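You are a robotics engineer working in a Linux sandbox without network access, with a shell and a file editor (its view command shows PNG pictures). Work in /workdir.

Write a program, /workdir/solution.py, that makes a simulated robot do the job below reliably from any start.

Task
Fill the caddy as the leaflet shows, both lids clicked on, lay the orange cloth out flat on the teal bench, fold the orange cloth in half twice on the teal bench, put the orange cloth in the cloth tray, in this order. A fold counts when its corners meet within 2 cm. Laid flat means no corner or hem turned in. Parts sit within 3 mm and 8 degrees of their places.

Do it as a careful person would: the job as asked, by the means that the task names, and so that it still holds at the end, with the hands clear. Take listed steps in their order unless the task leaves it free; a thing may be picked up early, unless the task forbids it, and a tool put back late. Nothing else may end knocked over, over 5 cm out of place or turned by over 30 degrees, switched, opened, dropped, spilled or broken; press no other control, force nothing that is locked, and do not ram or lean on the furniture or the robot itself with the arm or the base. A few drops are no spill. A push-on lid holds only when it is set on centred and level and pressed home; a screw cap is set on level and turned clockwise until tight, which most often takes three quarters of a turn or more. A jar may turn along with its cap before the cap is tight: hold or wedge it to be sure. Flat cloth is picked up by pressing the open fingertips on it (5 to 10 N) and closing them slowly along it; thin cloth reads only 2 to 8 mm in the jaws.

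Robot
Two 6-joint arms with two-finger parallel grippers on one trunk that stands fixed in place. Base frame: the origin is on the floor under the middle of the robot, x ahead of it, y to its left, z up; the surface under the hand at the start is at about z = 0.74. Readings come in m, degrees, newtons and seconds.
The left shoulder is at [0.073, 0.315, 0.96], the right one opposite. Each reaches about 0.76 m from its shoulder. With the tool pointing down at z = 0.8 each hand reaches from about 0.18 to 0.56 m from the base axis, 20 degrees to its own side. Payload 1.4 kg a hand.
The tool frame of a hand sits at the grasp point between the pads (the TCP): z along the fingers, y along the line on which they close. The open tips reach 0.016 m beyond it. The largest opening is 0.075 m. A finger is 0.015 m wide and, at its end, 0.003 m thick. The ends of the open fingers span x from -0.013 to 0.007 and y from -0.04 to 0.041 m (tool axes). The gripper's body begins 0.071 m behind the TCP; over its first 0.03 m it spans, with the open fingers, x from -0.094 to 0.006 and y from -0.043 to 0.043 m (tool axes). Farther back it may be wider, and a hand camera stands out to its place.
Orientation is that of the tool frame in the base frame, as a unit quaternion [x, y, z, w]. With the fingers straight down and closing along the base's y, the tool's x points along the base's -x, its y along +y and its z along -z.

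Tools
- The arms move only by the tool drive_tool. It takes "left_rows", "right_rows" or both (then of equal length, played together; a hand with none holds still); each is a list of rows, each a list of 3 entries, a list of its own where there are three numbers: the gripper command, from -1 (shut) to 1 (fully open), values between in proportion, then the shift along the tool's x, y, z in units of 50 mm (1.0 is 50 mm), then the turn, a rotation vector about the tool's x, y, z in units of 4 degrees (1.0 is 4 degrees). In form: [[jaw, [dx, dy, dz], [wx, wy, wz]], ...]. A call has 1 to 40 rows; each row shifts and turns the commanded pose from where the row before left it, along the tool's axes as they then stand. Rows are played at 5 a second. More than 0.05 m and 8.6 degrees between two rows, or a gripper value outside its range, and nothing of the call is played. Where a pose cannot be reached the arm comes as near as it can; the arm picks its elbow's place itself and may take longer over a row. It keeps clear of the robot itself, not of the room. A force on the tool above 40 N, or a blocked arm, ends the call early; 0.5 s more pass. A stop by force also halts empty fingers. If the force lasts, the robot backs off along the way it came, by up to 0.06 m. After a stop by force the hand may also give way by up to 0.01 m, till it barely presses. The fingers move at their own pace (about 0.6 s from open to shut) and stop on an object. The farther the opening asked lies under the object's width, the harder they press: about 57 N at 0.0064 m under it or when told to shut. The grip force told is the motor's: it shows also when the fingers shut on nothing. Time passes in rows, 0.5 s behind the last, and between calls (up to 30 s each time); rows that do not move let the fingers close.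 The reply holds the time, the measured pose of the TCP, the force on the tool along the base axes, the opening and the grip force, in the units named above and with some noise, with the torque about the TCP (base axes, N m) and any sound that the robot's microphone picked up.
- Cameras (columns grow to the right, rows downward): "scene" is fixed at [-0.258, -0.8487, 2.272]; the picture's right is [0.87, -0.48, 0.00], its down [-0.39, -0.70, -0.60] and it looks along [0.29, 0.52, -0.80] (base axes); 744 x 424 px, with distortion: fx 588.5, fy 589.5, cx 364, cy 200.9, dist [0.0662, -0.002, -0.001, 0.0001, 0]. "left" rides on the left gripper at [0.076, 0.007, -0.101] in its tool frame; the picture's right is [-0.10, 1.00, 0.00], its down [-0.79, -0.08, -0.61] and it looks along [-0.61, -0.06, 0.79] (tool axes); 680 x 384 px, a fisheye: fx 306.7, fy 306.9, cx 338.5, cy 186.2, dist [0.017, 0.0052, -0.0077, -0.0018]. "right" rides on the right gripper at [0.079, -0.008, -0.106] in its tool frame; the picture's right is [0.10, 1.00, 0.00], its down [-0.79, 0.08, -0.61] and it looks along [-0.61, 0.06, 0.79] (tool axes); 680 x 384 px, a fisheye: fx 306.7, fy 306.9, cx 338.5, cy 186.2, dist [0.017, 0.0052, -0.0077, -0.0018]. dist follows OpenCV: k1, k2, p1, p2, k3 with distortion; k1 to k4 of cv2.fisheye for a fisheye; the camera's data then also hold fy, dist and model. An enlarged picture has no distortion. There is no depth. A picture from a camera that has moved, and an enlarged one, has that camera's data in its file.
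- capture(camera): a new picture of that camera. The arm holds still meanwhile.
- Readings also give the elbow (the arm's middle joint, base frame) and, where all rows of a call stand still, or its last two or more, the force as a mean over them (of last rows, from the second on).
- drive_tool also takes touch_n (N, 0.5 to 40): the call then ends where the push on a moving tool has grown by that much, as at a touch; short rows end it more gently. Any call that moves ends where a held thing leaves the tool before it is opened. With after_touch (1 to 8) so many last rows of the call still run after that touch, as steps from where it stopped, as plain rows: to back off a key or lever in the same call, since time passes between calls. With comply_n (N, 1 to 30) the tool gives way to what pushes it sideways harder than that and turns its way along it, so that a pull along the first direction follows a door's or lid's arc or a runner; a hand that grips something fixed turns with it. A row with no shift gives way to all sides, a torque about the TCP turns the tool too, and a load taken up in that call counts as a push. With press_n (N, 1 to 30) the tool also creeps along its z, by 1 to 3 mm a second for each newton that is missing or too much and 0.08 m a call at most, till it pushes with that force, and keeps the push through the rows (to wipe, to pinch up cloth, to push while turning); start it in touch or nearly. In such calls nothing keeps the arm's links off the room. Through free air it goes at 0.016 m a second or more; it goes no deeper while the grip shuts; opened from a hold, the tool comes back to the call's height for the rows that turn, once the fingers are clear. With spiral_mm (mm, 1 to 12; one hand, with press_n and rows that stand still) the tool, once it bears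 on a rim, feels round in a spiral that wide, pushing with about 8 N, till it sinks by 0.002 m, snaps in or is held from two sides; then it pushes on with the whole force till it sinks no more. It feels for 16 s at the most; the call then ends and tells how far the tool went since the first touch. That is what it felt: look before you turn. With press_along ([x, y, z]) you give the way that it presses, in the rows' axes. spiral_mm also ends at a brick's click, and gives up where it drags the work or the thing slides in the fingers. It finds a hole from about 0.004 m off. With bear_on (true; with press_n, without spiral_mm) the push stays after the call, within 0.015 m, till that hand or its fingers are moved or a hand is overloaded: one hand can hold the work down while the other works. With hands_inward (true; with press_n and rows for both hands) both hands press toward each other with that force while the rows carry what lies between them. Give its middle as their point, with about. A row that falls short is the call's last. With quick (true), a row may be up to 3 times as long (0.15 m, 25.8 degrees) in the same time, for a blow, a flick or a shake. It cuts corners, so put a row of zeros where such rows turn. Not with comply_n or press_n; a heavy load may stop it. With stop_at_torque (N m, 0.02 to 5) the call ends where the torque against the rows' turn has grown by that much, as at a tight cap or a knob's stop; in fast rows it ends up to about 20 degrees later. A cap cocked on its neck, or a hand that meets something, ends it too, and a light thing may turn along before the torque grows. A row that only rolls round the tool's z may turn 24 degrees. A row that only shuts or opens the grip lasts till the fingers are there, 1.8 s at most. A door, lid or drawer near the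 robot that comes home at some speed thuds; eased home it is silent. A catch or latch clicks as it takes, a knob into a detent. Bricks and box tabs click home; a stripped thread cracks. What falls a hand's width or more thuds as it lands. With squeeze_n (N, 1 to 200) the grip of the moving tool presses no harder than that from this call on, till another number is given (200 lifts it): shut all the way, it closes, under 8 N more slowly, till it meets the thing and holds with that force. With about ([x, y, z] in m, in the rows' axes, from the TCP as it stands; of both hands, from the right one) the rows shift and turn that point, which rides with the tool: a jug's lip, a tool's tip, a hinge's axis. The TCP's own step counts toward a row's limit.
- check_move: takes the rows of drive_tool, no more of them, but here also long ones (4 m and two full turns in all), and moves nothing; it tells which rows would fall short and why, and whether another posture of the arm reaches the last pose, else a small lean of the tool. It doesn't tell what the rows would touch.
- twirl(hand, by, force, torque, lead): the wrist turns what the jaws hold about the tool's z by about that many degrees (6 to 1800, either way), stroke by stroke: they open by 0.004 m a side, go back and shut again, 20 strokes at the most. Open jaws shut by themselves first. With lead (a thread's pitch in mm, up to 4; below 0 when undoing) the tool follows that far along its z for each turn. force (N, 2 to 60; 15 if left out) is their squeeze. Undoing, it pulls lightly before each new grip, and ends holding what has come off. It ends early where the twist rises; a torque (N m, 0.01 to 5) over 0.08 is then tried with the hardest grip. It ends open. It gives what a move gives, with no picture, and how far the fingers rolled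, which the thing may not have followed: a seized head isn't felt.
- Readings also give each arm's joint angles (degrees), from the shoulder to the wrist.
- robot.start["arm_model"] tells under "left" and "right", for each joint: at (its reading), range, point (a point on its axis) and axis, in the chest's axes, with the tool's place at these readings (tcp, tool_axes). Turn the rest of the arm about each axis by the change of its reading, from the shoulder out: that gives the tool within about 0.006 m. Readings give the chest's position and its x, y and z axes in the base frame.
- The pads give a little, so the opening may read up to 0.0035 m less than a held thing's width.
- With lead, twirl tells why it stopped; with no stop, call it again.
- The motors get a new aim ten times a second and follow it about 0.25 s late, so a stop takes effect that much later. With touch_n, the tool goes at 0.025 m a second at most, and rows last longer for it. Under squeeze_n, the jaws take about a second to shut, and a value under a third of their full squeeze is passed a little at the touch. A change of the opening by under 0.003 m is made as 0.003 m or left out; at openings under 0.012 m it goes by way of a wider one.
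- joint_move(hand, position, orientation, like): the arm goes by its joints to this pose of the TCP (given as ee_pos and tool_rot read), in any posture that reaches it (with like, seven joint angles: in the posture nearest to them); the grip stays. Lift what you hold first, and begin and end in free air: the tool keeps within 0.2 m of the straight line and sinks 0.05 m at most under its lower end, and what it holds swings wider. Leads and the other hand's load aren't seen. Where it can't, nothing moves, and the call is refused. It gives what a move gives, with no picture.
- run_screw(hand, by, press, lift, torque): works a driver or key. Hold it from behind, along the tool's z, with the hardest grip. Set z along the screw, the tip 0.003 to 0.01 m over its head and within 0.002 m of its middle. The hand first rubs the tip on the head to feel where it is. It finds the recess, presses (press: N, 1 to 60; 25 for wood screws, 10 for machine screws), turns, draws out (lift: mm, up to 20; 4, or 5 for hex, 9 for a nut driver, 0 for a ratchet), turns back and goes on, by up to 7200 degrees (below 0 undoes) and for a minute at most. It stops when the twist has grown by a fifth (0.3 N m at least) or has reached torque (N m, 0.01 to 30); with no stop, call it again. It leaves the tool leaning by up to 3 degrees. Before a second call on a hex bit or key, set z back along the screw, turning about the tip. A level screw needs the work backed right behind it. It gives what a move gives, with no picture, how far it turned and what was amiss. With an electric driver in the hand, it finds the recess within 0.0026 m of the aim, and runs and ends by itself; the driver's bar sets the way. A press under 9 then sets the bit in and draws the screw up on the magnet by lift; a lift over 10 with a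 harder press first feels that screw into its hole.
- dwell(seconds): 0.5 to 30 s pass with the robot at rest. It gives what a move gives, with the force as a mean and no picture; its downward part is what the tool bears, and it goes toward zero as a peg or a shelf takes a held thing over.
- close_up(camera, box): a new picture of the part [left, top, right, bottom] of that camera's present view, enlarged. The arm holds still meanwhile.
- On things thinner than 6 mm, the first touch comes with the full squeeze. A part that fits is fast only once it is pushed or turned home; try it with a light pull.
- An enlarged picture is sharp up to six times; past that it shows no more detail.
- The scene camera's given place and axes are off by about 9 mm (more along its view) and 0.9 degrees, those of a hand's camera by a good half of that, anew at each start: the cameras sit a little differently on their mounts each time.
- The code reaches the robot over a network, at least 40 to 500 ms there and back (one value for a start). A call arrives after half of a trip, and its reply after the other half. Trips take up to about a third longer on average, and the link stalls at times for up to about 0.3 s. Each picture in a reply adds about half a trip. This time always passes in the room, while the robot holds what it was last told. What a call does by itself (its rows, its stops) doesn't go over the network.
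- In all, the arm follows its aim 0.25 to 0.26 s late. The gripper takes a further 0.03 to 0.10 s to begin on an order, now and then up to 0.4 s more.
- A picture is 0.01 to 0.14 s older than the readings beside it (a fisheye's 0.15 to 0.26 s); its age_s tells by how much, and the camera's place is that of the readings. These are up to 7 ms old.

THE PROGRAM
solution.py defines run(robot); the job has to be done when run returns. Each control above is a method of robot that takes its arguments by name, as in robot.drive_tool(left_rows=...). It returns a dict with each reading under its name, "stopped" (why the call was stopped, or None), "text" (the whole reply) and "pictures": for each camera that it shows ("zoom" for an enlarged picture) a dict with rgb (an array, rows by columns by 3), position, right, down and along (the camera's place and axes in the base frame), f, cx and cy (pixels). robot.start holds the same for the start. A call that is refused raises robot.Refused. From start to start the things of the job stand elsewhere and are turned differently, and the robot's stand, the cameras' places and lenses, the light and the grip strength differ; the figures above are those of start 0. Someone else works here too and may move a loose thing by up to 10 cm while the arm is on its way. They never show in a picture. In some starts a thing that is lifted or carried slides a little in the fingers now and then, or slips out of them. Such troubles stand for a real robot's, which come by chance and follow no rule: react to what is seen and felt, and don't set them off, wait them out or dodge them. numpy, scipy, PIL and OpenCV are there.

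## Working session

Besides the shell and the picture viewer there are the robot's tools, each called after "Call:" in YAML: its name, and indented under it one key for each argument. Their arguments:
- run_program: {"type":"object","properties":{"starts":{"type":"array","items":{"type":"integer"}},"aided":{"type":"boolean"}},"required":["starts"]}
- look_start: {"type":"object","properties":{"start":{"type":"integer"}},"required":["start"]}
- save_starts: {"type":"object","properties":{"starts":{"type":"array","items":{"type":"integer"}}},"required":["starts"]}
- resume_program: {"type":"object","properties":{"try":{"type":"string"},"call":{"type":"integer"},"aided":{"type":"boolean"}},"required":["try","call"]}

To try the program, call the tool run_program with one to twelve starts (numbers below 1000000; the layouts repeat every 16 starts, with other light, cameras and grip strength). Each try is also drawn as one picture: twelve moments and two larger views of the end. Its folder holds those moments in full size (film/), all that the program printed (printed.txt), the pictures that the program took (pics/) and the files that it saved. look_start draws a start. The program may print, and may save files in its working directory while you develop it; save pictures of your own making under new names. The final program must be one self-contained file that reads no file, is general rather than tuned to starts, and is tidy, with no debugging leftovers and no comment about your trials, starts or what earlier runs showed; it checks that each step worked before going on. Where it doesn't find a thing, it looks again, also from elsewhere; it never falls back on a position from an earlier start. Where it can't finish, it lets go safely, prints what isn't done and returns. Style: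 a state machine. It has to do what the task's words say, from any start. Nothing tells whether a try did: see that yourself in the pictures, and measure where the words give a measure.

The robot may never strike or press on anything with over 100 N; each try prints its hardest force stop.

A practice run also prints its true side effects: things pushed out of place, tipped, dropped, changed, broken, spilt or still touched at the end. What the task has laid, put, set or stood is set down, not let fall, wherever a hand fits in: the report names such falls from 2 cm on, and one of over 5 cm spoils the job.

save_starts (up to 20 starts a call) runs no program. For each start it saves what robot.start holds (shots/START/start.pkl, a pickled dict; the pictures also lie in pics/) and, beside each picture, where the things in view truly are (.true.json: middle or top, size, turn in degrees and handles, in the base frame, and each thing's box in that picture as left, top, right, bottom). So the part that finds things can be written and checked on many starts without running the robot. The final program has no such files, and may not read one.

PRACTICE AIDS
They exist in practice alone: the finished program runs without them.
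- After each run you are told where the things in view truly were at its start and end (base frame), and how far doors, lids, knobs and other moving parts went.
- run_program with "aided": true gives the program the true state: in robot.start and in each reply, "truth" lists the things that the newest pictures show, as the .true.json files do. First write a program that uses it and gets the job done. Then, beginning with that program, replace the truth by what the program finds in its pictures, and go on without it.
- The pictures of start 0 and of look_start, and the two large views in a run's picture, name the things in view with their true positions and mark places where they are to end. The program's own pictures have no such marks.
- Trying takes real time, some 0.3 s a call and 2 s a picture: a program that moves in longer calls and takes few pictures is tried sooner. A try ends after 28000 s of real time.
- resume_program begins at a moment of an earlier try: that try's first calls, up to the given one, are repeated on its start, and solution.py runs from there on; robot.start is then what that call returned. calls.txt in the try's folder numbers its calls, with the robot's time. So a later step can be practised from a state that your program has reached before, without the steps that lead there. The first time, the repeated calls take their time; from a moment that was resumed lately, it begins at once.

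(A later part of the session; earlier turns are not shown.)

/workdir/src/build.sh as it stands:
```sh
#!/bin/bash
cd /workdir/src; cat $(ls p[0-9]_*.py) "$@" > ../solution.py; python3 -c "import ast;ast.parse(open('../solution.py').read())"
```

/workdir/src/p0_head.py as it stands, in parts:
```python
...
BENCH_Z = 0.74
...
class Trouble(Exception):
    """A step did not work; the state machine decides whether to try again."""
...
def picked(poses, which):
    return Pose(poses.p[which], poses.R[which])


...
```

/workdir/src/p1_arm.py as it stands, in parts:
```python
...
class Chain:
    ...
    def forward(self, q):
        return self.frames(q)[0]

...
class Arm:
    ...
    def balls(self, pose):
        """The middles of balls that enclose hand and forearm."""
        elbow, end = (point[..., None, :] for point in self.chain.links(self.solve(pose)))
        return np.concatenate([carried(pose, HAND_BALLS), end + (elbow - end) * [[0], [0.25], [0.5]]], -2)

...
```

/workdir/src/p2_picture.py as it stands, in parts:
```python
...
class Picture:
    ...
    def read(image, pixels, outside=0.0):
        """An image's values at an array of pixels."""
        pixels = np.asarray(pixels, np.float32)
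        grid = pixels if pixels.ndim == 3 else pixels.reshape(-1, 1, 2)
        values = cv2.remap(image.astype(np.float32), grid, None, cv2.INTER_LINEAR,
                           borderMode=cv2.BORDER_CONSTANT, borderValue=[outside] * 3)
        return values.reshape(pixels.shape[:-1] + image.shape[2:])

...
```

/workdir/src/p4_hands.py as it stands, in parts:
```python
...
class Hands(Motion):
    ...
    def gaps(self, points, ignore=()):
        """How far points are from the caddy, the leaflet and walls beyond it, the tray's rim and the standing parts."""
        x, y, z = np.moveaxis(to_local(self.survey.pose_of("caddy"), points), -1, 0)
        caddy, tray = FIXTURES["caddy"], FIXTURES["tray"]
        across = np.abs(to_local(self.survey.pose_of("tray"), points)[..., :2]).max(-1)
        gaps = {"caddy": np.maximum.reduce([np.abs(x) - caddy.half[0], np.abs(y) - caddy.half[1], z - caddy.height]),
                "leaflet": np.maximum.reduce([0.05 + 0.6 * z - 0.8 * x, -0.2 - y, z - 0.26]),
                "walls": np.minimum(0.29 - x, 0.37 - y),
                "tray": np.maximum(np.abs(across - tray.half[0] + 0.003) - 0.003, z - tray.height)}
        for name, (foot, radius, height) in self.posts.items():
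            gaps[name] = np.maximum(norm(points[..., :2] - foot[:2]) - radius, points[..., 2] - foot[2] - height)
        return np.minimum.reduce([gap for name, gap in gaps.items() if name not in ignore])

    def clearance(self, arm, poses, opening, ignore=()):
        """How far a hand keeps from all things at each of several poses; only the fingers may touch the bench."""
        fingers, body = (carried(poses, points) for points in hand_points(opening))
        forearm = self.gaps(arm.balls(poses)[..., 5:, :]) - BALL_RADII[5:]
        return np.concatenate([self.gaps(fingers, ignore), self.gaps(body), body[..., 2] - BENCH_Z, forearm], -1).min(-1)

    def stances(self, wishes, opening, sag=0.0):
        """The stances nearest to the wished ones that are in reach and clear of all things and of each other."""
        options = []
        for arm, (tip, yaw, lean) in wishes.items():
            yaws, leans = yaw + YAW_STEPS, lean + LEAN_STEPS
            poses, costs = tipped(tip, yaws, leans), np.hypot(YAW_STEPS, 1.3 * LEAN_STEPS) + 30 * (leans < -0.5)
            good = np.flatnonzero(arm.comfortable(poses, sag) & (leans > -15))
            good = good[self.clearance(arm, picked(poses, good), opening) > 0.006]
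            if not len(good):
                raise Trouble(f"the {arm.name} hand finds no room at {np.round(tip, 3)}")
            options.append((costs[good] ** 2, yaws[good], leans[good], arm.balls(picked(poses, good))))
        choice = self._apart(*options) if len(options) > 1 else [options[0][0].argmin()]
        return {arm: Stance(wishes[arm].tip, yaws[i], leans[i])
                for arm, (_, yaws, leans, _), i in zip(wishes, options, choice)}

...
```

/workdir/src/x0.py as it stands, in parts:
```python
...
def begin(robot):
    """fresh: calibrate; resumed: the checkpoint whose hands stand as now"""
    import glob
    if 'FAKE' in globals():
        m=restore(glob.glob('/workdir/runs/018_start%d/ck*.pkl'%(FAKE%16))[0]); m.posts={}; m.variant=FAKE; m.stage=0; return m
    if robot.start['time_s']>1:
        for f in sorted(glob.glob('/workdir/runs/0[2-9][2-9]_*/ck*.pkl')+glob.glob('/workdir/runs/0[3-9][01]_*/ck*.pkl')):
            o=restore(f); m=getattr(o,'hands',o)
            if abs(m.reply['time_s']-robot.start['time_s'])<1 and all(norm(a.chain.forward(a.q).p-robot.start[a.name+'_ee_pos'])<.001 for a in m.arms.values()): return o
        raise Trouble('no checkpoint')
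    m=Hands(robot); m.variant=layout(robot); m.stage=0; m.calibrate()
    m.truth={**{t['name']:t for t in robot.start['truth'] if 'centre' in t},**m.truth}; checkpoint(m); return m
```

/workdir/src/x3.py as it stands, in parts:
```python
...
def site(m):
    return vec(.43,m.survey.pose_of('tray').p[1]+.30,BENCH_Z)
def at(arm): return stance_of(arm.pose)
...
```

View /workdir/v/a.png

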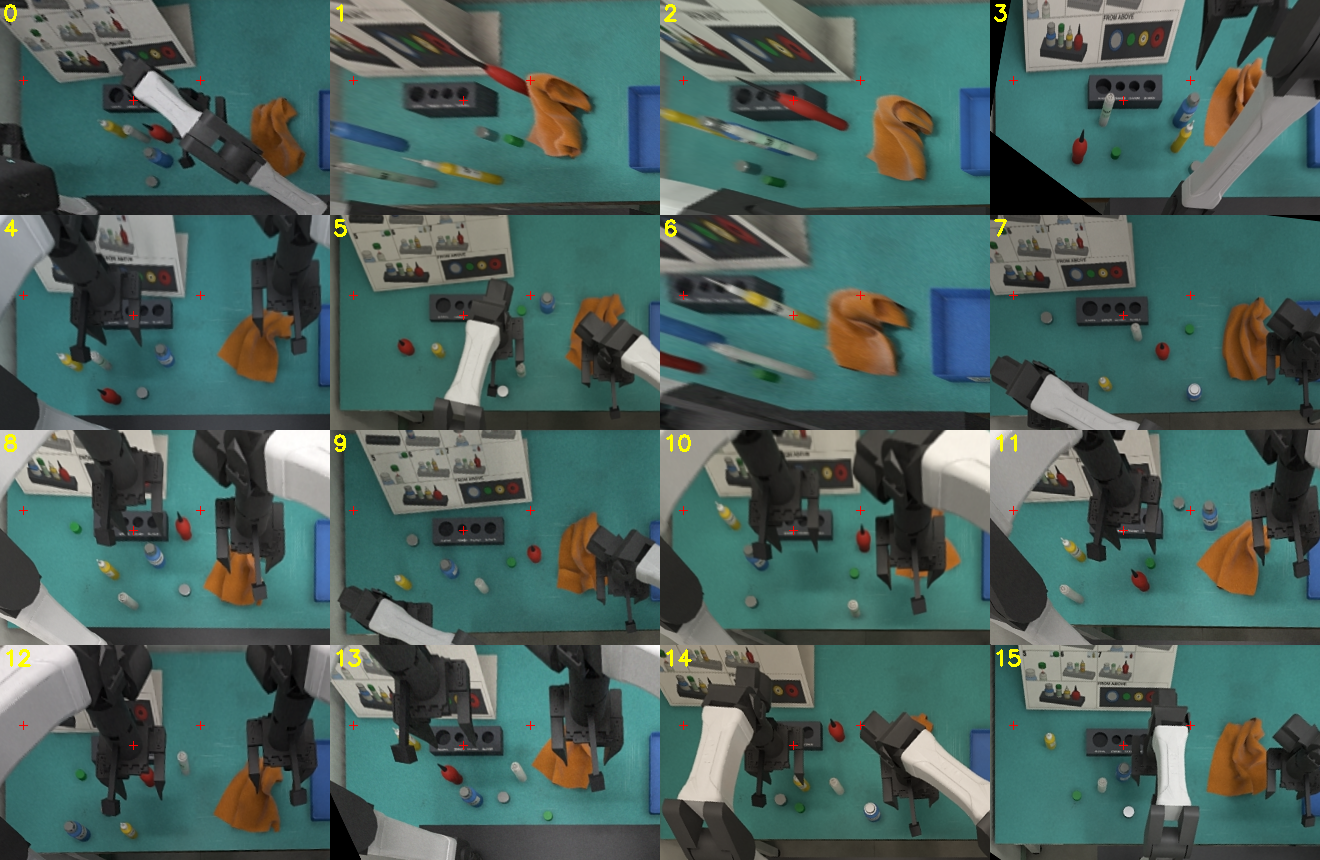

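```bash
cd /workdir/src; python3 - <<'E'
s=open('p4_hands.py').read()
s=s.replace('''            good = good[self.clearance(arm, picked(poses, good), opening) > 0.006]
            if not len(good):
                raise Trouble(f"the {arm.name} hand finds no room at {np.round(tip, 3)}")
            options.append((costs[good] ** 2, yaws[good], leans[good], arm.balls(picked(poses, good))))
''','''            clear = self.clearance(arm, picked(poses, good), opening)
            if np.all(clear < 0):
                raise Trouble(f"the {arm.name} hand finds no room at {np.round(tip, 3)}")
            costs[good] = np.hypot(costs[good], 8000 * np.maximum(0.012 - clear, 0))
            good = good[clear >= 0]
            options.append((costs[good] ** 2, yaws[good], leans[good], arm.balls(picked(poses, good))))
''').replace("-0.2 - y, z - 0.26","-0.19 - y, z - 0.26")
open('p4_hands.py','w').write(s)
s=open('x3.py').read()
s=s.replace("p[1]+.30,BENCH_Z","p[1]+.288,BENCH_Z")
open('x3.py','w').write(s)
E
./build.sh dbg.py x0.py x3.py; cd ../dev; cat > dry.sh <<'E'
for k in "$@"; do b=$((k%16)); n=$(ls ../runs/018_start$b/ck* | grep -o 'ck[0-9]*' | tr -d ck); echo "== $k"; K=$k python3 fake.py 018_start$b $n v | grep -E "${G:-EXC|calls|UNRE|pinch}" | cut -c1-${W:-60} | awk '{printf "%s | ", $0} END {print ""}'; done
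E
time W=26 bash dry.sh 0 2 4 8 12 15 16 18 20 24 28 31
```

```text
== 0
UNREACHABLE 78 right [ 0.5 | UNREACHABLE 78 right [ 0.5 | UNREACHABLE 78 right [ 0.5 | calls 132 t 282 |  pinch left 42 -60 40 w 2. |  pinch right 42 0 0 w 2.0  |  pinch left 69 -90 20 w 2. |  pinch right 69 24 12 w 2. |  pinch left 91 -87 16 w 2. |  pinch right 91 45 16 w 2. |  pinch left 112 -30 16 w 2 |  pinch right 112 0 28 w 2. |  pinch left 132 -90 28 w 2 |  pinch right 132 90 32 w 2 |  pinch right 153 90 0 w 2. | 
== 2
UNREACHABLE 51 right [ 0.5 | UNREACHABLE 53 right [ 0.5 | UNREACHABLE 53 right [ 0.5 | UNREACHABLE 53 right [ 0.5 | UNREACHABLE 53 right [ 0.5 | UNREACHABLE 53 right [ 0.5 | UNREACHABLE 53 right [ 0.5 | UNREACHABLE 53 right [ 0.5 | UNREACHABLE 53 right [ 0.5 | UNREACHABLE 53 right [ 0.5 | UNREACHABLE 53 right [ 0.5 | UNREACHABLE 53 right [ 0.5 | UNREACHABLE 54 right [ 0.5 | UNREACHABLE 54 right [ 0.5 | UNREACHABLE 55 right [ 0.5 | UNREACHABLE 55 right [ 0.5 | UNREACHABLE 56 right [ 0.5 | UNREACHABLE 56 right [ 0.5 | UNREACHABLE 56 right [ 0.5 | UNREACHABLE 56 right [ 0.5 | UNREACHABLE 56 right [ 0.5 | UNREACHABLE 56 right [ 0.5 | UNREACHABLE 56 right [ 0.5 | UNREACHABLE 56 right [ 0.5 | UNREACHABLE 56 right [ 0.5 | UNREACHABLE 56 right [ 0.5 | UNREACHABLE 56 right [ 0.5 | UNREACHABLE 56 right [ 0.5 | UNREACHABLE 56 right [ 0.5 | UNREACHABLE 56 right [ 0.5 | UNREACHABLE 56 right [ 0.5 | UNREACHABLE 56 right [ 0.5 | UNREACHABLE 56 right [ 0.5 | UNREACHABLE 56 right [ 0.5 | UNREACHABLE 56 right [ 0.5 | UNREACHABLE 57 right [ 0.5 | UNREACHABLE 57 right [ 0.5 | UNREACHABLE 57 right [ 0.5 | UNREACHABLE 58 right [ 0.5 | UNREACHABLE 58 right [ 0.5 | UNREACHABLE 58 right [ 0.5 | UNREACHABLE 58 right [ 0.5 | UNREACHABLE 58 right [ 0.5 | UNREACHABLE 58 right [ 0.5 | UNREACHABLE 58 right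 [ 0.5 | UNREACHABLE 58 right [ 0.5 | UNREACHABLE 58 right [ 0.5 | UNREACHABLE 58 right [ 0.5 | UNREACHABLE 59 right [ 0.5 | UNREACHABLE 59 right [ 0.5 | UNREACHABLE 60 right [ 0.5 | UNREACHABLE 60 right [ 0.5 | UNREACHABLE 60 right [ 0.5 | UNREACHABLE 63 right [ 0.5 | UNREACHABLE 63 right [ 0.5 | UNREACHABLE 63 right [ 0.5 | UNREACHABLE 63 right [ 0.5 | UNREACHABLE 63 right [ 0.5 | UNREACHABLE 64 right [ 0.5 | UNREACHABLE 64 right [ 0.5 | UNREACHABLE 64 right [ 0.5 | UNREACHABLE 65 right [ 0.5 | UNREACHABLE 65 right [ 0.5 | UNREACHABLE 65 right [ 0.5 | UNREACHABLE 65 right [ 0.5 | UNREACHABLE 65 right [ 0.5 | UNREACHABLE 65 right [ 0.5 | UNREACHABLE 66 right [ 0.5 | UNREACHABLE 67 right [ 0.5 | UNREACHABLE 67 right [ 0.5 | UNREACHABLE 67 right [ 0.5 | UNREACHABLE 67 right [ 0.5 | calls 133 t 296 |  pinch left 44 -21 0 w 2.0 |  pinch right 44 39 36 w 2. |  pinch left 72 -78 24 w 2. |  pinch right 72 0 8 w 2.0  |  pinch left 94 -45 20 w 2. |  pinch right 94 51 8 w 2.0 |  pinch left 117 -30 16 w 2 |  pinch right 117 0 20 w 2. |  pinch left 137 -90 28 w 2 |  pinch right 137 90 32 w 2 |  pinch right 158 45 0 w 2. | 
== 4
UNREACHABLE 65 right [ 0.5 | UNREACHABLE 65 right [ 0.5 | UNREACHABLE 65 right [ 0.5 | UNREACHABLE 68 right [ 0.5 | calls 129 t 288 |  pinch left 41 -18 0 w 2.0 |  pinch right 41 42 40 w 2. |  pinch left 68 -30 24 w 2. |  pinch right 68 36 16 w 2. |  pinch left 90 -21 20 w 2. |  pinch right 90 45 12 w 2. |  pinch left 111 -90 0 w 2. |  pinch right 111 90 0 w 2. |  pinch left 131 -30 40 w 2 |  pinch right 131 48 0 w 2. |  pinch right 150 0 0 w 2.0 | 
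== 8
UNREACHABLE 57 right [ 0.6 | UNREACHABLE 57 right [ 0.5 | UNREACHABLE 61 right [ 0.5 | calls 133 t 284 |  pinch left 45 -24 0 w 2.0 |  pinch right 45 54 36 w 2. |  pinch left 72 -84 24 w 2. |  pinch right 72 24 12 w 2. |  pinch left 95 -33 20 w 2. |  pinch right 95 45 12 w 2. |  pinch left 117 -90 0 w 2. |  pinch right 117 90 0 w 2. |  pinch left 137 -30 40 w 2 |  pinch right 137 48 0 w 2. |  pinch right 158 0 0 w 2.0 | 
== 12
UNREACHABLE 68 right [ 0.6 | UNREACHABLE 88 right [ 0.6 | UNREACHABLE 105 right [ 0. | UNREACHABLE 105 right [ 0. | calls 131 t 291 |  pinch left 44 -23 0 w 2.0 |  pinch right 44 55 24 w 2. |  pinch left 70 -72 28 w 2. |  pinch right 70 0 8 w 2.0  |  pinch left 92 -45 24 w 2. |  pinch right 92 45 8 w 2.0 |  pinch left 113 -45 0 w 2. |  pinch right 113 57 4 w 2. |  pinch left 133 -30 44 w 2 |  pinch right 133 90 48 w 2 |  pinch right 154 -45 0 w 2 | 
== 15
calls 131 t 281 |  pinch left 39 -66 36 w 2. |  pinch right 39 24 0 w 2.0 |  pinch left 66 -84 16 w 2. |  pinch right 66 36 16 w 2. |  pinch left 88 -87 16 w 2. |  pinch right 88 45 16 w 2. |  pinch left 111 -87 16 w 2 |  pinch right 111 45 16 w 2 |  pinch left 131 -60 44 w 2 |  pinch right 131 120 44 w  |  pinch right 151 0 0 w 2.0 | 
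== 16
UNREACHABLE 81 right [ 0.5 | UNREACHABLE 81 right [ 0.5 | UNREACHABLE 81 right [ 0.5 | calls 135 t 289 |  pinch left 42 -60 40 w 2. |  pinch right 42 0 0 w 2.0  |  pinch left 70 -90 20 w 2. |  pinch right 70 24 12 w 2. |  pinch left 93 -87 16 w 2. |  pinch right 93 45 16 w 2. |  pinch left 115 -30 16 w 2 |  pinch right 115 0 28 w 2. |  pinch left 135 -90 28 w 2 |  pinch right 135 90 32 w 2 |  pinch right 156 90 0 w 2. | 
== 18
UNREACHABLE 49 right [ 0.5 | UNREACHABLE 51 right [ 0.5 | UNREACHABLE 51 right [ 0.5 | UNREACHABLE 51 right [ 0.5 | UNREACHABLE 51 right [ 0.5 | UNREACHABLE 51 right [ 0.5 | UNREACHABLE 51 right [ 0.5 | UNREACHABLE 51 right [ 0.5 | UNREACHABLE 51 right [ 0.5 | UNREACHABLE 51 right [ 0.5 | UNREACHABLE 51 right [ 0.5 | UNREACHABLE 51 right [ 0.5 | UNREACHABLE 52 right [ 0.5 | UNREACHABLE 52 right [ 0.5 | UNREACHABLE 53 right [ 0.5 | UNREACHABLE 53 right [ 0.5 | UNREACHABLE 54 right [ 0.5 | UNREACHABLE 54 right [ 0.5 | UNREACHABLE 54 right [ 0.5 | UNREACHABLE 54 right [ 0.5 | UNREACHABLE 54 right [ 0.5 | UNREACHABLE 54 right [ 0.5 | UNREACHABLE 54 right [ 0.5 | UNREACHABLE 54 right [ 0.5 | UNREACHABLE 54 right [ 0.5 | UNREACHABLE 54 right [ 0.5 | UNREACHABLE 54 right [ 0.5 | UNREACHABLE 54 right [ 0.5 | UNREACHABLE 54 right [ 0.5 | UNREACHABLE 54 right [ 0.5 | UNREACHABLE 54 right [ 0.5 | UNREACHABLE 54 right [ 0.5 | UNREACHABLE 54 right [ 0.5 | UNREACHABLE 54 right [ 0.5 | UNREACHABLE 54 right [ 0.5 | UNREACHABLE 55 right [ 0.5 | UNREACHABLE 55 right [ 0.5 | UNREACHABLE 55 right [ 0.5 | UNREACHABLE 56 right [ 0.5 | UNREACHABLE 56 right [ 0.5 | UNREACHABLE 56 right [ 0.5 | UNREACHABLE 56 right [ 0.5 | UNREACHABLE 56 right [ 0.5 | UNREACHABLE 56 right [ 0.5 | UNREACHABLE 56 right [ 0.5 | UNREACHABLE 56 right [ 0.5 | UNREACHABLE 56 right [ 0.5 | UNREACHABLE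 56 right [ 0.5 | UNREACHABLE 57 right [ 0.5 | UNREACHABLE 57 right [ 0.5 | UNREACHABLE 58 right [ 0.5 | UNREACHABLE 58 right [ 0.5 | UNREACHABLE 58 right [ 0.5 | UNREACHABLE 61 right [ 0.5 | UNREACHABLE 61 right [ 0.5 | UNREACHABLE 61 right [ 0.5 | UNREACHABLE 61 right [ 0.5 | UNREACHABLE 61 right [ 0.5 | UNREACHABLE 62 right [ 0.5 | UNREACHABLE 62 right [ 0.5 | UNREACHABLE 62 right [ 0.5 | UNREACHABLE 63 right [ 0.5 | UNREACHABLE 64 right [ 0.5 | UNREACHABLE 64 right [ 0.5 | UNREACHABLE 64 right [ 0.5 | UNREACHABLE 64 right [ 0.5 | calls 129 t 283 |  pinch left 44 -21 0 w 2.0 |  pinch right 44 39 36 w 2. |  pinch left 71 -78 24 w 2. |  pinch right 71 0 8 w 2.0  |  pinch left 92 -45 20 w 2. |  pinch right 92 51 8 w 2.0 |  pinch left 114 -30 16 w 2 |  pinch right 114 0 20 w 2. |  pinch left 134 -90 28 w 2 |  pinch right 134 90 32 w 2 |  pinch right 154 0 0 w 2.0 | 
== 20
UNREACHABLE 71 right [ 0.5 | calls 132 t 290 |  pinch left 41 -18 0 w 2.0 |  pinch right 41 42 40 w 2. |  pinch left 69 -30 24 w 2. |  pinch right 69 36 16 w 2. |  pinch left 92 -21 20 w 2. |  pinch right 92 45 12 w 2. |  pinch left 114 -90 0 w 2. |  pinch right 114 90 0 w 2. |  pinch left 134 -30 40 w 2 |  pinch right 134 48 0 w 2. |  pinch right 153 0 0 w 2.0 | 
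== 24
UNREACHABLE 55 right [ 0.6 | UNREACHABLE 55 right [ 0.5 | UNREACHABLE 84 right [ 0.5 | UNREACHABLE 84 right [ 0.5 | UNREACHABLE 87 right [ 0.5 | calls 130 t 280 |  pinch left 45 -24 0 w 2.0 |  pinch right 45 54 36 w 2. |  pinch left 71 -84 24 w 2. |  pinch right 71 24 12 w 2. |  pinch left 93 -33 20 w 2. |  pinch right 93 45 12 w 2. |  pinch left 114 0 0 w 2.0  |  pinch right 114 48 8 w 2. |  pinch left 134 -24 48 w 2 |  pinch right 134 78 48 w 2 |  pinch right 155 30 8 w 2. | 
== 28
UNREACHABLE 71 right [ 0.6 | UNREACHABLE 80 right [ 0.6 | UNREACHABLE 80 right [ 0.6 | UNREACHABLE 80 right [ 0.6 | UNREACHABLE 80 right [ 0.6 | UNREACHABLE 80 right [ 0.6 | UNREACHABLE 84 right [ 0.6 | calls 135 t 300 |  pinch left 44 -23 0 w 2.0 |  pinch right 44 55 24 w 2. |  pinch left 71 -72 28 w 2. |  pinch right 71 0 8 w 2.0  |  pinch left 94 -45 24 w 2. |  pinch right 94 45 8 w 2.0 |  pinch left 116 -6 24 w 2. |  pinch right 116 0 8 w 2.0 |  pinch left 136 -138 0 w 2 |  pinch right 136 138 40 w  |  pinch right 158 45 0 w 2. | 
== 31
calls 130 t 285 |  pinch left 39 -66 36 w 2. |  pinch right 39 24 0 w 2.0 |  pinch left 65 -84 16 w 2. |  pinch right 65 36 16 w 2. |  pinch left 86 -87 16 w 2. |  pinch right 86 45 16 w 2. |  pinch left 108 -90 0 w 2. |  pinch right 108 90 0 w 2. |  pinch left 128 -18 40 w 2 |  pinch right 128 54 4 w 2. |  pinch right 150 45 12 w 2 | 
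real	2m34.903s
user	2m33.771s
sys	0m1.106s
```

```bash
cd /workdir/src; python3 - <<'E'
s=open('x0.py').read()
s=s.replace("m.variant=FAKE; m.stage=0; return m","m.variant=FAKE; m.stage=0\n        for a in m.arms.values(): a.told=a.chain.forward(a.q)\n        return m")
open('x0.py','w').write(s)
E
./build.sh dbg.py x0.py x3.py; cd ../dev; G="EXC|calls|UNRE" W=60 bash dry.sh 2 28 | cut -c1-300
```

```text
== 2
calls 123 t 279 | 
== 28
calls 123 t 281 | 
```

Call:
run_program:
  starts: [0,2,4,8,12,15,16,18,20,24,28,31]
  aided: true

```text
start 0: the program ran to its end; ended at 0 s after 0 calls; force stops 0; side effects: none; picture: runs/022_start0/film.png
truly, at the start (base frame, m): blue pump dispenser middle [0.301, 0.291, 0.777], turned 115.0 degrees; white swab tube middle [0.367, 0.352, 0.779], turned 116.0 degrees; yellow cleaner dropper middle [0.385, 0.423, 0.785], turned -160.0 degrees; red dust blower middle [0.371, 0.285, 0.79], turned 88.0 degrees; steel dispenser lid middle [0.235, 0.328, 0.747], turned -95.0 degrees; green tube lid middle [0.36, 0.19, 0.747], turned -172.0 degrees; orange cloth middle [0.378, -0.047, 0.756], its own corners [[0.403, -0.012, 0.741], [0.451, -0.062, 0.741], [0.28, -0.117, 0.741], [0.263, 0.033, 0.743]], 31% lying open; teal bench top [0.49, 0.1, 0.74], turned -90.0 degrees; cloth tray top [0.385, -0.3, 0.744], turned -90.0 degrees; cleaning caddy middle [0.485, 0.36, 0.753], turned -90.0 degrees; cloth tray middle [0.385, -0.3, 0.752], turned -90.0 degrees
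truly, at the end (base frame, m): blue pump dispenser middle [0.301, 0.291, 0.777], turned 115.0 degrees; white swab tube middle [0.367, 0.352, 0.779], turned 116.0 degrees; yellow cleaner dropper middle [0.385, 0.423, 0.785], turned -160.0 degrees; red dust blower middle [0.371, 0.285, 0.79], turned 88.0 degrees; steel dispenser lid middle [0.235, 0.328, 0.747], turned -95.0 degrees; green tube lid middle [0.36, 0.19, 0.747], turned -172.0 degrees; orange cloth middle [0.378, -0.047, 0.756], its own corners [[0.403, -0.012, 0.741], [0.451, -0.062, 0.741], [0.28, -0.117, 0.741], [0.263, 0.033, 0.743]], 31% lying open; teal bench top [0.49, 0.1, 0.74], turned -90.0 degrees; cloth tray top [0.385, -0.3, 0.744], turned -90.0 degrees; cleaning caddy middle [0.485, 0.36, 0.753], turned -90.0 degrees; cloth tray middle [0.385, -0.3, 0.752], turned -90.0 degrees
EXC IndexError('list index out of range')

start 2: the program ran to its end; ended at 0 s after 0 calls; force stops 0; side effects: none; picture: runs/022_start2/film.png
truly, at the start (base frame, m): blue pump dispenser middle [0.413, 0.322, 0.777], turned -68.0 degrees; white swab tube middle [0.389, 0.248, 0.779], turned -22.0 degrees; yellow cleaner dropper middle [0.452, 0.469, 0.785], turned -152.0 degrees; red dust blower middle [0.48, 0.157, 0.79], turned -32.0 degrees; steel dispenser lid middle [0.352, 0.42, 0.747], turned -159.0 degrees; green tube lid middle [0.309, 0.345, 0.747], turned 142.0 degrees; orange cloth middle [0.433, -0.058, 0.758], its own corners [[0.456, -0.034, 0.741], [0.484, -0.102, 0.741], [0.317, -0.062, 0.741], [0.383, 0.083, 0.742]], 31% lying open; teal bench top [0.54, 0.05, 0.74], turned -90.0 degrees; cloth tray top [0.435, -0.35, 0.744], turned -90.0 degrees; cleaning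 caddy middle [0.535, 0.31, 0.753], turned -90.0 degrees; cloth tray middle [0.435, -0.35, 0.752], turned -90.0 degrees; leaflet middle [0.71, 0.327, 0.873], turned -91.0 degrees
truly, at the end (base frame, m): blue pump dispenser middle [0.413, 0.322, 0.777], turned -68.0 degrees; white swab tube middle [0.389, 0.248, 0.779], turned -22.0 degrees; yellow cleaner dropper middle [0.452, 0.469, 0.785], turned -152.0 degrees; red dust blower middle [0.48, 0.157, 0.79], turned -32.0 degrees; steel dispenser lid middle [0.352, 0.42, 0.747], turned -159.0 degrees; green tube lid middle [0.309, 0.345, 0.747], turned 142.0 degrees; orange cloth middle [0.433, -0.058, 0.758], its own corners [[0.456, -0.034, 0.741], [0.484, -0.102, 0.741], [0.317, -0.062, 0.741], [0.383, 0.083, 0.742]], 31% lying open; teal bench top [0.54, 0.05, 0.74], turned -90.0 degrees; cloth tray top [0.435, -0.35, 0.744], turned -90.0 degrees; cleaning caddy middle [0.535, 0.31, 0.753], turned -90.0 degrees; cloth tray middle [0.435, -0.35, 0.752], turned -90.0 degrees; leaflet middle [0.71, 0.327, 0.873], turned -91.0 degrees
EXC IndexError('list index out of range')

start 4: the program ran to its end; ended at 0 s after 0 calls; force stops 0; side effects: none; picture: runs/022_start4/film.png
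truly, at the start (base frame, m): blue pump dispenser middle [0.353, 0.221, 0.777], turned -99.0 degrees; white swab tube middle [0.337, 0.405, 0.779], turned -62.0 degrees; yellow cleaner dropper middle [0.336, 0.497, 0.785], turned -129.0 degrees; red dust blower middle [0.235, 0.38, 0.79], turned -4.0 degrees; steel dispenser lid middle [0.251, 0.295, 0.747], turned -146.0 degrees; green tube lid middle [0.488, 0.452, 0.747], turned 153.0 degrees; orange cloth middle [0.409, -0.073, 0.757], its own corners [[0.433, -0.067, 0.741], [0.447, -0.13, 0.74], [0.293, -0.056, 0.741], [0.367, 0.072, 0.742]], 31% lying open; teal bench top [0.49, 0.05, 0.74], turned -90.0 degrees; cloth tray top [0.385, -0.35, 0.744], turned -90.0 degrees; cleaning caddy middle [0.485, 0.31, 0.753], turned -90.0 degrees; cloth tray middle [0.385, -0.35, 0.752], turned -90.0 degrees; leaflet middle [0.649, 0.372, 0.873], turned -93.0 degrees
truly, at the end (base frame, m): blue pump dispenser middle [0.353, 0.221, 0.777], turned -99.0 degrees; white swab tube middle [0.337, 0.405, 0.779], turned -62.0 degrees; yellow cleaner dropper middle [0.336, 0.497, 0.785], turned -129.0 degrees; red dust blower middle [0.235, 0.38, 0.79], turned -4.0 degrees; steel dispenser lid middle [0.251, 0.295, 0.747], turned -146.0 degrees; green tube lid middle [0.488, 0.452, 0.747], turned 153.0 degrees; orange cloth middle [0.409, -0.073, 0.757], its own corners [[0.433, -0.067, 0.741], [0.447, -0.13, 0.74], [0.293, -0.056, 0.741], [0.367, 0.072, 0.742]], 31% lying open; teal bench top [0.49, 0.05, 0.74], turned -90.0 degrees; cloth tray top [0.385, -0.35, 0.744], turned -90.0 degrees; cleaning caddy middle [0.485, 0.31, 0.753], turned -90.0 degrees; cloth tray middle [0.385, -0.35, 0.752], turned -90.0 degrees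; leaflet middle [0.649, 0.372, 0.873], turned -93.0 degrees
EXC IndexError('list index out of range')

start 8: the program ran to its end; ended at 0 s after 0 calls; force stops 0; side effects: none; picture: runs/022_start8/film.png
truly, at the start (base frame, m): blue pump dispenser middle [0.388, 0.235, 0.777], turned -68.0 degrees; white swab tube middle [0.254, 0.307, 0.779], turned 134.0 degrees; yellow cleaner dropper middle [0.346, 0.366, 0.785], turned -122.0 degrees; red dust blower middle [0.467, 0.152, 0.79], turned 127.0 degrees; steel dispenser lid middle [0.299, 0.154, 0.747], turned 71.0 degrees; green tube lid middle [0.482, 0.479, 0.747], turned 112.0 degrees; orange cloth middle [0.379, -0.032, 0.758], its own corners [[0.409, -0.001, 0.741], [0.431, -0.084, 0.74], [0.26, -0.059, 0.741], [0.309, 0.101, 0.743]], 31% lying open; teal bench top [0.49, 0.05, 0.74], turned -90.0 degrees; cloth tray top [0.385, -0.35, 0.744], turned -90.0 degrees; cleaning caddy middle [0.485, 0.31, 0.753], turned -90.0 degrees; cloth tray middle [0.385, -0.35, 0.752], turned -90.0 degrees; leaflet middle [0.674, 0.42, 0.873], turned -92.0 degrees
truly, at the end (base frame, m): blue pump dispenser middle [0.388, 0.235, 0.777], turned -68.0 degrees; white swab tube middle [0.254, 0.307, 0.779], turned 134.0 degrees; yellow cleaner dropper middle [0.346, 0.366, 0.785], turned -122.0 degrees; red dust blower middle [0.467, 0.152, 0.79], turned 127.0 degrees; steel dispenser lid middle [0.299, 0.154, 0.747], turned 71.0 degrees; green tube lid middle [0.482, 0.479, 0.747], turned 112.0 degrees; orange cloth middle [0.379, -0.032, 0.758], its own corners [[0.409, -0.001, 0.741], [0.431, -0.084, 0.74], [0.26, -0.059, 0.741], [0.309, 0.101, 0.743]], 31% lying open; teal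 bench top [0.49, 0.05, 0.74], turned -90.0 degrees; cloth tray top [0.385, -0.35, 0.744], turned -90.0 degrees; cleaning caddy middle [0.485, 0.31, 0.753], turned -90.0 degrees; cloth tray middle [0.385, -0.35, 0.752], turned -90.0 degrees; leaflet middle [0.674, 0.42, 0.873], turned -92.0 degrees
EXC IndexError('list index out of range')

start 12: the program ran to its end; ended at 0 s after 0 calls; force stops 0; side effects: none; picture: runs/022_start12/film.png
truly, at the start (base frame, m): blue pump dispenser middle [0.287, 0.403, 0.777], turned 1.0 degrees; white swab tube middle [0.476, 0.091, 0.779], turned -144.0 degrees; yellow cleaner dropper middle [0.287, 0.254, 0.785], turned 0.0 degrees; red dust blower middle [0.446, 0.199, 0.79], turned -69.0 degrees; steel dispenser lid middle [0.358, 0.328, 0.747], turned -155.0 degrees; green tube lid middle [0.465, 0.405, 0.747], turned 152.0 degrees; orange cloth middle [0.415, -0.126, 0.756], its own corners [[0.437, -0.106, 0.749], [0.487, -0.173, 0.74], [0.288, -0.174, 0.741], [0.343, 0.011, 0.742]], 33% lying open; teal bench top [0.54, 0.0, 0.74], turned -90.0 degrees; cloth tray top [0.435, -0.4, 0.744], turned -90.0 degrees; cleaning caddy middle [0.535, 0.26, 0.753], turned -90.0 degrees; cloth tray middle [0.435, -0.4, 0.752], turned -90.0 degrees
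truly, at the end (base frame, m): blue pump dispenser middle [0.287, 0.403, 0.777], turned 1.0 degrees; white swab tube middle [0.476, 0.091, 0.779], turned -144.0 degrees; yellow cleaner dropper middle [0.287, 0.254, 0.785], turned 0.0 degrees; red dust blower middle [0.446, 0.199, 0.79], turned -69.0 degrees; steel dispenser lid middle [0.358, 0.328, 0.747], turned -155.0 degrees; green tube lid middle [0.465, 0.405, 0.747], turned 152.0 degrees; orange cloth middle [0.415, -0.126, 0.756], its own corners [[0.437, -0.106, 0.749], [0.487, -0.173, 0.74], [0.288, -0.174, 0.741], [0.343, 0.011, 0.742]], 33% lying open; teal bench top [0.54, 0.0, 0.74], turned -90.0 degrees; cloth tray top [0.435, -0.4, 0.744], turned -90.0 degrees; cleaning caddy middle [0.535, 0.26, 0.753], turned -90.0 degrees; cloth tray middle [0.435, -0.4, 0.752], turned -90.0 degrees
EXC IndexError('list index out of range')

start 15: the program ran to its end; ended at 0 s after 0 calls; force stops 0; side effects: none; picture: runs/022_start15/film.png
truly, at the start (base frame, m): blue pump dispenser middle [0.392, 0.356, 0.777], turned -26.0 degrees; white swab tube middle [0.351, 0.418, 0.779], turned 91.0 degrees; yellow cleaner dropper middle [0.483, 0.571, 0.785], turned 5.0 degrees; red dust blower middle [0.448, 0.204, 0.79], turned -113.0 degrees; steel dispenser lid middle [0.279, 0.338, 0.747], turned -62.0 degrees; green tube lid middle [0.328, 0.493, 0.747], turned 177.0 degrees; orange cloth middle [0.458, -0.008, 0.756], its own corners [[0.499, 0.055, 0.741], [0.535, -0.02, 0.741], [0.359, -0.071, 0.741], [0.341, 0.103, 0.743]], 34% lying open; teal bench top [0.49, 0.1, 0.74], turned -90.0 degrees; cloth tray top [0.385, -0.3, 0.744], turned -90.0 degrees; cleaning caddy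 middle [0.485, 0.36, 0.753], turned -90.0 degrees; cloth tray middle [0.385, -0.3, 0.752], turned -90.0 degrees; leaflet middle [0.68, 0.434, 0.873], turned -91.0 degrees
truly, at the end (base frame, m): blue pump dispenser middle [0.392, 0.356, 0.777], turned -26.0 degrees; white swab tube middle [0.351, 0.418, 0.779], turned 91.0 degrees; yellow cleaner dropper middle [0.483, 0.571, 0.785], turned 5.0 degrees; red dust blower middle [0.448, 0.204, 0.79], turned -113.0 degrees; steel dispenser lid middle [0.279, 0.338, 0.747], turned -62.0 degrees; green tube lid middle [0.328, 0.493, 0.747], turned 177.0 degrees; orange cloth middle [0.458, -0.008, 0.756], its own corners [[0.499, 0.055, 0.741], [0.535, -0.02, 0.741], [0.359, -0.071, 0.741], [0.341, 0.103, 0.743]], 34% lying open; teal bench top [0.49, 0.1, 0.74], turned -90.0 degrees; cloth tray top [0.385, -0.3, 0.744], turned -90.0 degrees; cleaning caddy middle [0.485, 0.36, 0.753], turned -90.0 degrees; cloth tray middle [0.385, -0.3, 0.752], turned -90.0 degrees; leaflet middle [0.68, 0.434, 0.873], turned -91.0 degrees
EXC IndexError('list index out of range')

start 16: the program ran to its end; ended at 0 s after 0 calls; force stops 0; side effects: none; picture: runs/022_start16/film.png
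truly, at the start (base frame, m): blue pump dispenser middle [0.301, 0.291, 0.777], turned 115.0 degrees; white swab tube middle [0.367, 0.352, 0.779], turned 116.0 degrees; yellow cleaner dropper middle [0.385, 0.423, 0.785], turned -160.0 degrees; red dust blower middle [0.371, 0.285, 0.79], turned 88.0 degrees; steel dispenser lid middle [0.235, 0.328, 0.747], turned -95.0 degrees; green tube lid middle [0.36, 0.19, 0.747], turned -172.0 degrees; orange cloth middle [0.378, -0.047, 0.756], its own corners [[0.403, -0.012, 0.741], [0.451, -0.062, 0.741], [0.28, -0.117, 0.741], [0.263, 0.033, 0.743]], 31% lying open; teal bench top [0.49, 0.1, 0.74], turned -90.0 degrees; cloth tray top [0.385, -0.3, 0.744], turned -90.0 degrees; cleaning caddy middle [0.485, 0.36, 0.753], turned -90.0 degrees; leaflet middle [0.657, 0.419, 0.873], turned -84.0 degrees; cloth tray middle [0.385, -0.3, 0.752], turned -90.0 degrees
truly, at the end (base frame, m): blue pump dispenser middle [0.301, 0.291, 0.777], turned 115.0 degrees; white swab tube middle [0.367, 0.352, 0.779], turned 116.0 degrees; yellow cleaner dropper middle [0.385, 0.423, 0.785], turned -160.0 degrees; red dust blower middle [0.371, 0.285, 0.79], turned 88.0 degrees; steel dispenser lid middle [0.235, 0.328, 0.747], turned -95.0 degrees; green tube lid middle [0.36, 0.19, 0.747], turned -172.0 degrees; orange cloth middle [0.378, -0.047, 0.756], its own corners [[0.403, -0.012, 0.741], [0.451, -0.062, 0.741], [0.28, -0.117, 0.741], [0.263, 0.033, 0.743]], 31% lying open; teal bench top [0.49, 0.1, 0.74], turned -90.0 degrees; cloth tray top [0.385, -0.3, 0.744], turned -90.0 degrees; cleaning caddy middle [0.485, 0.36, 0.753], turned -90.0 degrees; leaflet middle [0.657, 0.419, 0.873], turned -84.0 degrees; cloth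 tray middle [0.385, -0.3, 0.752], turned -90.0 degrees
EXC IndexError('list index out of range')

start 18: the program ran to its end; ended at 0 s after 0 calls; force stops 0; side effects: none; picture: runs/022_start18/film.png
truly, at the start (base frame, m): blue pump dispenser middle [0.413, 0.322, 0.777], turned -68.0 degrees; white swab tube middle [0.389, 0.248, 0.779], turned -22.0 degrees; yellow cleaner dropper middle [0.452, 0.469, 0.785], turned -152.0 degrees; red dust blower middle [0.48, 0.157, 0.79], turned -32.0 degrees; steel dispenser lid middle [0.352, 0.42, 0.747], turned -159.0 degrees; green tube lid middle [0.309, 0.345, 0.747], turned 142.0 degrees; orange cloth middle [0.433, -0.058, 0.758], its own corners [[0.456, -0.034, 0.741], [0.484, -0.102, 0.741], [0.317, -0.062, 0.741], [0.383, 0.083, 0.742]], 31% lying open; teal bench top [0.54, 0.05, 0.74], turned -90.0 degrees; cloth tray top [0.435, -0.35, 0.744], turned -90.0 degrees; cleaning caddy middle [0.535, 0.31, 0.753], turned -90.0 degrees; leaflet middle [0.71, 0.327, 0.873], turned -91.0 degrees; cloth tray middle [0.435, -0.35, 0.752], turned -90.0 degrees
truly, at the end (base frame, m): blue pump dispenser middle [0.413, 0.322, 0.777], turned -68.0 degrees; white swab tube middle [0.389, 0.248, 0.779], turned -22.0 degrees; yellow cleaner dropper middle [0.452, 0.469, 0.785], turned -152.0 degrees; red dust blower middle [0.48, 0.157, 0.79], turned -32.0 degrees; steel dispenser lid middle [0.352, 0.42, 0.747], turned -159.0 degrees; green tube lid middle [0.309, 0.345, 0.747], turned 142.0 degrees; orange cloth middle [0.433, -0.058, 0.758], its own corners [[0.456, -0.034, 0.741], [0.484, -0.102, 0.741], [0.317, -0.062, 0.741], [0.383, 0.083, 0.742]], 31% lying open; teal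 bench top [0.54, 0.05, 0.74], turned -90.0 degrees; cloth tray top [0.435, -0.35, 0.744], turned -90.0 degrees; cleaning caddy middle [0.535, 0.31, 0.753], turned -90.0 degrees; leaflet middle [0.71, 0.327, 0.873], turned -91.0 degrees; cloth tray middle [0.435, -0.35, 0.752], turned -90.0 degrees
EXC IndexError('list index out of range')

start 20: the program ran to its end; ended at 0 s after 0 calls; force stops 0; side effects: none; picture: runs/022_start20/film.png
truly, at the start (base frame, m): blue pump dispenser middle [0.353, 0.221, 0.777], turned -99.0 degrees; white swab tube middle [0.337, 0.405, 0.779], turned -62.0 degrees; yellow cleaner dropper middle [0.336, 0.497, 0.785], turned -129.0 degrees; red dust blower middle [0.235, 0.38, 0.79], turned -4.0 degrees; steel dispenser lid middle [0.251, 0.295, 0.747], turned -146.0 degrees; green tube lid middle [0.488, 0.452, 0.747], turned 153.0 degrees; orange cloth middle [0.409, -0.073, 0.757], its own corners [[0.433, -0.067, 0.741], [0.447, -0.13, 0.74], [0.293, -0.056, 0.741], [0.367, 0.072, 0.742]], 31% lying open; teal bench top [0.49, 0.05, 0.74], turned -90.0 degrees; cloth tray top [0.385, -0.35, 0.744], turned -90.0 degrees; cleaning caddy middle [0.485, 0.31, 0.753], turned -90.0 degrees; leaflet middle [0.649, 0.372, 0.873], turned -93.0 degrees; cloth tray middle [0.385, -0.35, 0.752], turned -90.0 degrees
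truly, at the end (base frame, m): blue pump dispenser middle [0.353, 0.221, 0.777], turned -99.0 degrees; white swab tube middle [0.337, 0.405, 0.779], turned -62.0 degrees; yellow cleaner dropper middle [0.336, 0.497, 0.785], turned -129.0 degrees; red dust blower middle [0.235, 0.38, 0.79], turned -4.0 degrees; steel dispenser lid middle [0.251, 0.295, 0.747], turned -146.0 degrees; green tube lid middle [0.488, 0.452, 0.747], turned 153.0 degrees; orange cloth middle [0.409, -0.073, 0.757], its own corners [[0.433, -0.067, 0.741], [0.447, -0.13, 0.74], [0.293, -0.056, 0.741], [0.367, 0.072, 0.742]], 31% lying open; teal bench top [0.49, 0.05, 0.74], turned -90.0 degrees; cloth tray top [0.385, -0.35, 0.744], turned -90.0 degrees; cleaning caddy middle [0.485, 0.31, 0.753], turned -90.0 degrees; leaflet middle [0.649, 0.372, 0.873], turned -93.0 degrees; cloth tray middle [0.385, -0.35, 0.752], turned -90.0 degrees
EXC IndexError('list index out of range')

start 24: the program ran to its end; ended at 0 s after 0 calls; force stops 0; side effects: none; picture: runs/022_start24/film.png
truly, at the start (base frame, m): blue pump dispenser middle [0.388, 0.235, 0.777], turned -68.0 degrees; white swab tube middle [0.254, 0.307, 0.779], turned 134.0 degrees; yellow cleaner dropper middle [0.346, 0.366, 0.785], turned -122.0 degrees; red dust blower middle [0.467, 0.152, 0.79], turned 127.0 degrees; steel dispenser lid middle [0.299, 0.154, 0.747], turned 71.0 degrees; green tube lid middle [0.482, 0.479, 0.747], turned 112.0 degrees; orange cloth middle [0.379, -0.032, 0.758], its own corners [[0.409, -0.001, 0.741], [0.431, -0.084, 0.74], [0.26, -0.059, 0.741], [0.309, 0.101, 0.743]], 31% lying open; teal bench top [0.49, 0.05, 0.74], turned -90.0 degrees; cloth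 tray top [0.385, -0.35, 0.744], turned -90.0 degrees; cleaning caddy middle [0.485, 0.31, 0.753], turned -90.0 degrees; cloth tray middle [0.385, -0.35, 0.752], turned -90.0 degrees; leaflet middle [0.674, 0.42, 0.873], turned -92.0 degrees
truly, at the end (base frame, m): blue pump dispenser middle [0.388, 0.235, 0.777], turned -68.0 degrees; white swab tube middle [0.254, 0.307, 0.779], turned 134.0 degrees; yellow cleaner dropper middle [0.346, 0.366, 0.785], turned -122.0 degrees; red dust blower middle [0.467, 0.152, 0.79], turned 127.0 degrees; steel dispenser lid middle [0.299, 0.154, 0.747], turned 71.0 degrees; green tube lid middle [0.482, 0.479, 0.747], turned 112.0 degrees; orange cloth middle [0.379, -0.032, 0.758], its own corners [[0.409, -0.001, 0.741], [0.431, -0.084, 0.74], [0.26, -0.059, 0.741], [0.309, 0.101, 0.743]], 31% lying open; teal bench top [0.49, 0.05, 0.74], turned -90.0 degrees; cloth tray top [0.385, -0.35, 0.744], turned -90.0 degrees; cleaning caddy middle [0.485, 0.31, 0.753], turned -90.0 degrees; cloth tray middle [0.385, -0.35, 0.752], turned -90.0 degrees; leaflet middle [0.674, 0.42, 0.873], turned -92.0 degrees
EXC IndexError('list index out of range')

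start 28: the program ran to its end; ended at 0 s after 0 calls; force stops 0; side effects: none; picture: runs/022_start28/film.png
truly, at the start (base frame, m): blue pump dispenser middle [0.287, 0.403, 0.777], turned 1.0 degrees; white swab tube middle [0.476, 0.091, 0.779], turned -144.0 degrees; yellow cleaner dropper middle [0.287, 0.254, 0.785], turned 0.0 degrees; red dust blower middle [0.446, 0.199, 0.79], turned -69.0 degrees; steel dispenser lid middle [0.358, 0.328, 0.747], turned -155.0 degrees; green tube lid middle [0.465, 0.405, 0.747], turned 152.0 degrees; orange cloth middle [0.415, -0.126, 0.756], its own corners [[0.437, -0.106, 0.749], [0.487, -0.173, 0.74], [0.288, -0.174, 0.741], [0.343, 0.011, 0.742]], 33% lying open; teal bench top [0.54, 0.0, 0.74], turned -90.0 degrees; cloth tray top [0.435, -0.4, 0.744], turned -90.0 degrees; cleaning caddy middle [0.535, 0.26, 0.753], turned -90.0 degrees; cloth tray middle [0.435, -0.4, 0.752], turned -90.0 degrees; leaflet middle [0.693, 0.371, 0.873], turned -91.0 degrees
truly, at the end (base frame, m): blue pump dispenser middle [0.287, 0.403, 0.777], turned 1.0 degrees; white swab tube middle [0.476, 0.091, 0.779], turned -144.0 degrees; yellow cleaner dropper middle [0.287, 0.254, 0.785], turned 0.0 degrees; red dust blower middle [0.446, 0.199, 0.79], turned -69.0 degrees; steel dispenser lid middle [0.358, 0.328, 0.747], turned -155.0 degrees; green tube lid middle [0.465, 0.405, 0.747], turned 152.0 degrees; orange cloth middle [0.415, -0.126, 0.756], its own corners [[0.437, -0.106, 0.749], [0.487, -0.173, 0.74], [0.288, -0.174, 0.741], [0.343, 0.011, 0.742]], 33% lying open; teal bench top [0.54, 0.0, 0.74], turned -90.0 degrees; cloth tray top [0.435, -0.4, 0.744], turned -90.0 degrees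; cleaning caddy middle [0.535, 0.26, 0.753], turned -90.0 degrees; cloth tray middle [0.435, -0.4, 0.752], turned -90.0 degrees; leaflet middle [0.693, 0.371, 0.873], turned -91.0 degrees
EXC IndexError('list index out of range')

start 31: the program ran to its end; ended at 0 s after 0 calls; force stops 0; side effects: none; picture: runs/022_start31/film.png
truly, at the start (base frame, m): blue pump dispenser middle [0.392, 0.356, 0.777], turned -26.0 degrees; white swab tube middle [0.351, 0.418, 0.779], turned 91.0 degrees; yellow cleaner dropper middle [0.483, 0.571, 0.785], turned 5.0 degrees; red dust blower middle [0.448, 0.204, 0.79], turned -113.0 degrees; steel dispenser lid middle [0.279, 0.338, 0.747], turned -62.0 degrees; green tube lid middle [0.328, 0.493, 0.747], turned 177.0 degrees; orange cloth middle [0.458, -0.008, 0.756], its own corners [[0.499, 0.055, 0.741], [0.535, -0.02, 0.741], [0.359, -0.071, 0.741], [0.341, 0.103, 0.743]], 34% lying open; teal bench top [0.49, 0.1, 0.74], turned -90.0 degrees; cloth tray top [0.385, -0.3, 0.744], turned -90.0 degrees; cleaning caddy middle [0.485, 0.36, 0.753], turned -90.0 degrees; cloth tray middle [0.385, -0.3, 0.752], turned -90.0 degrees; leaflet middle [0.68, 0.434, 0.873], turned -91.0 degrees
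truly, at the end (base frame, m): blue pump dispenser middle [0.392, 0.356, 0.777], turned -26.0 degrees; white swab tube middle [0.351, 0.418, 0.779], turned 91.0 degrees; yellow cleaner dropper middle [0.483, 0.571, 0.785], turned 5.0 degrees; red dust blower middle [0.448, 0.204, 0.79], turned -113.0 degrees; steel dispenser lid middle [0.279, 0.338, 0.747], turned -62.0 degrees; green tube lid middle [0.328, 0.493, 0.747], turned 177.0 degrees; orange cloth middle [0.458, -0.008, 0.756], its own corners [[0.499, 0.055, 0.741], [0.535, -0.02, 0.741], [0.359, -0.071, 0.741], [0.341, 0.103, 0.743]], 34% lying open; teal bench top [0.49, 0.1, 0.74], turned -90.0 degrees; cloth tray top [0.385, -0.3, 0.744], turned -90.0 degrees; cleaning caddy middle [0.485, 0.36, 0.753], turned -90.0 degrees; cloth tray middle [0.385, -0.3, 0.752], turned -90.0 degrees; leaflet middle [0.68, 0.434, 0.873], turned -91.0 degrees
EXC IndexError('list index out of range')
```

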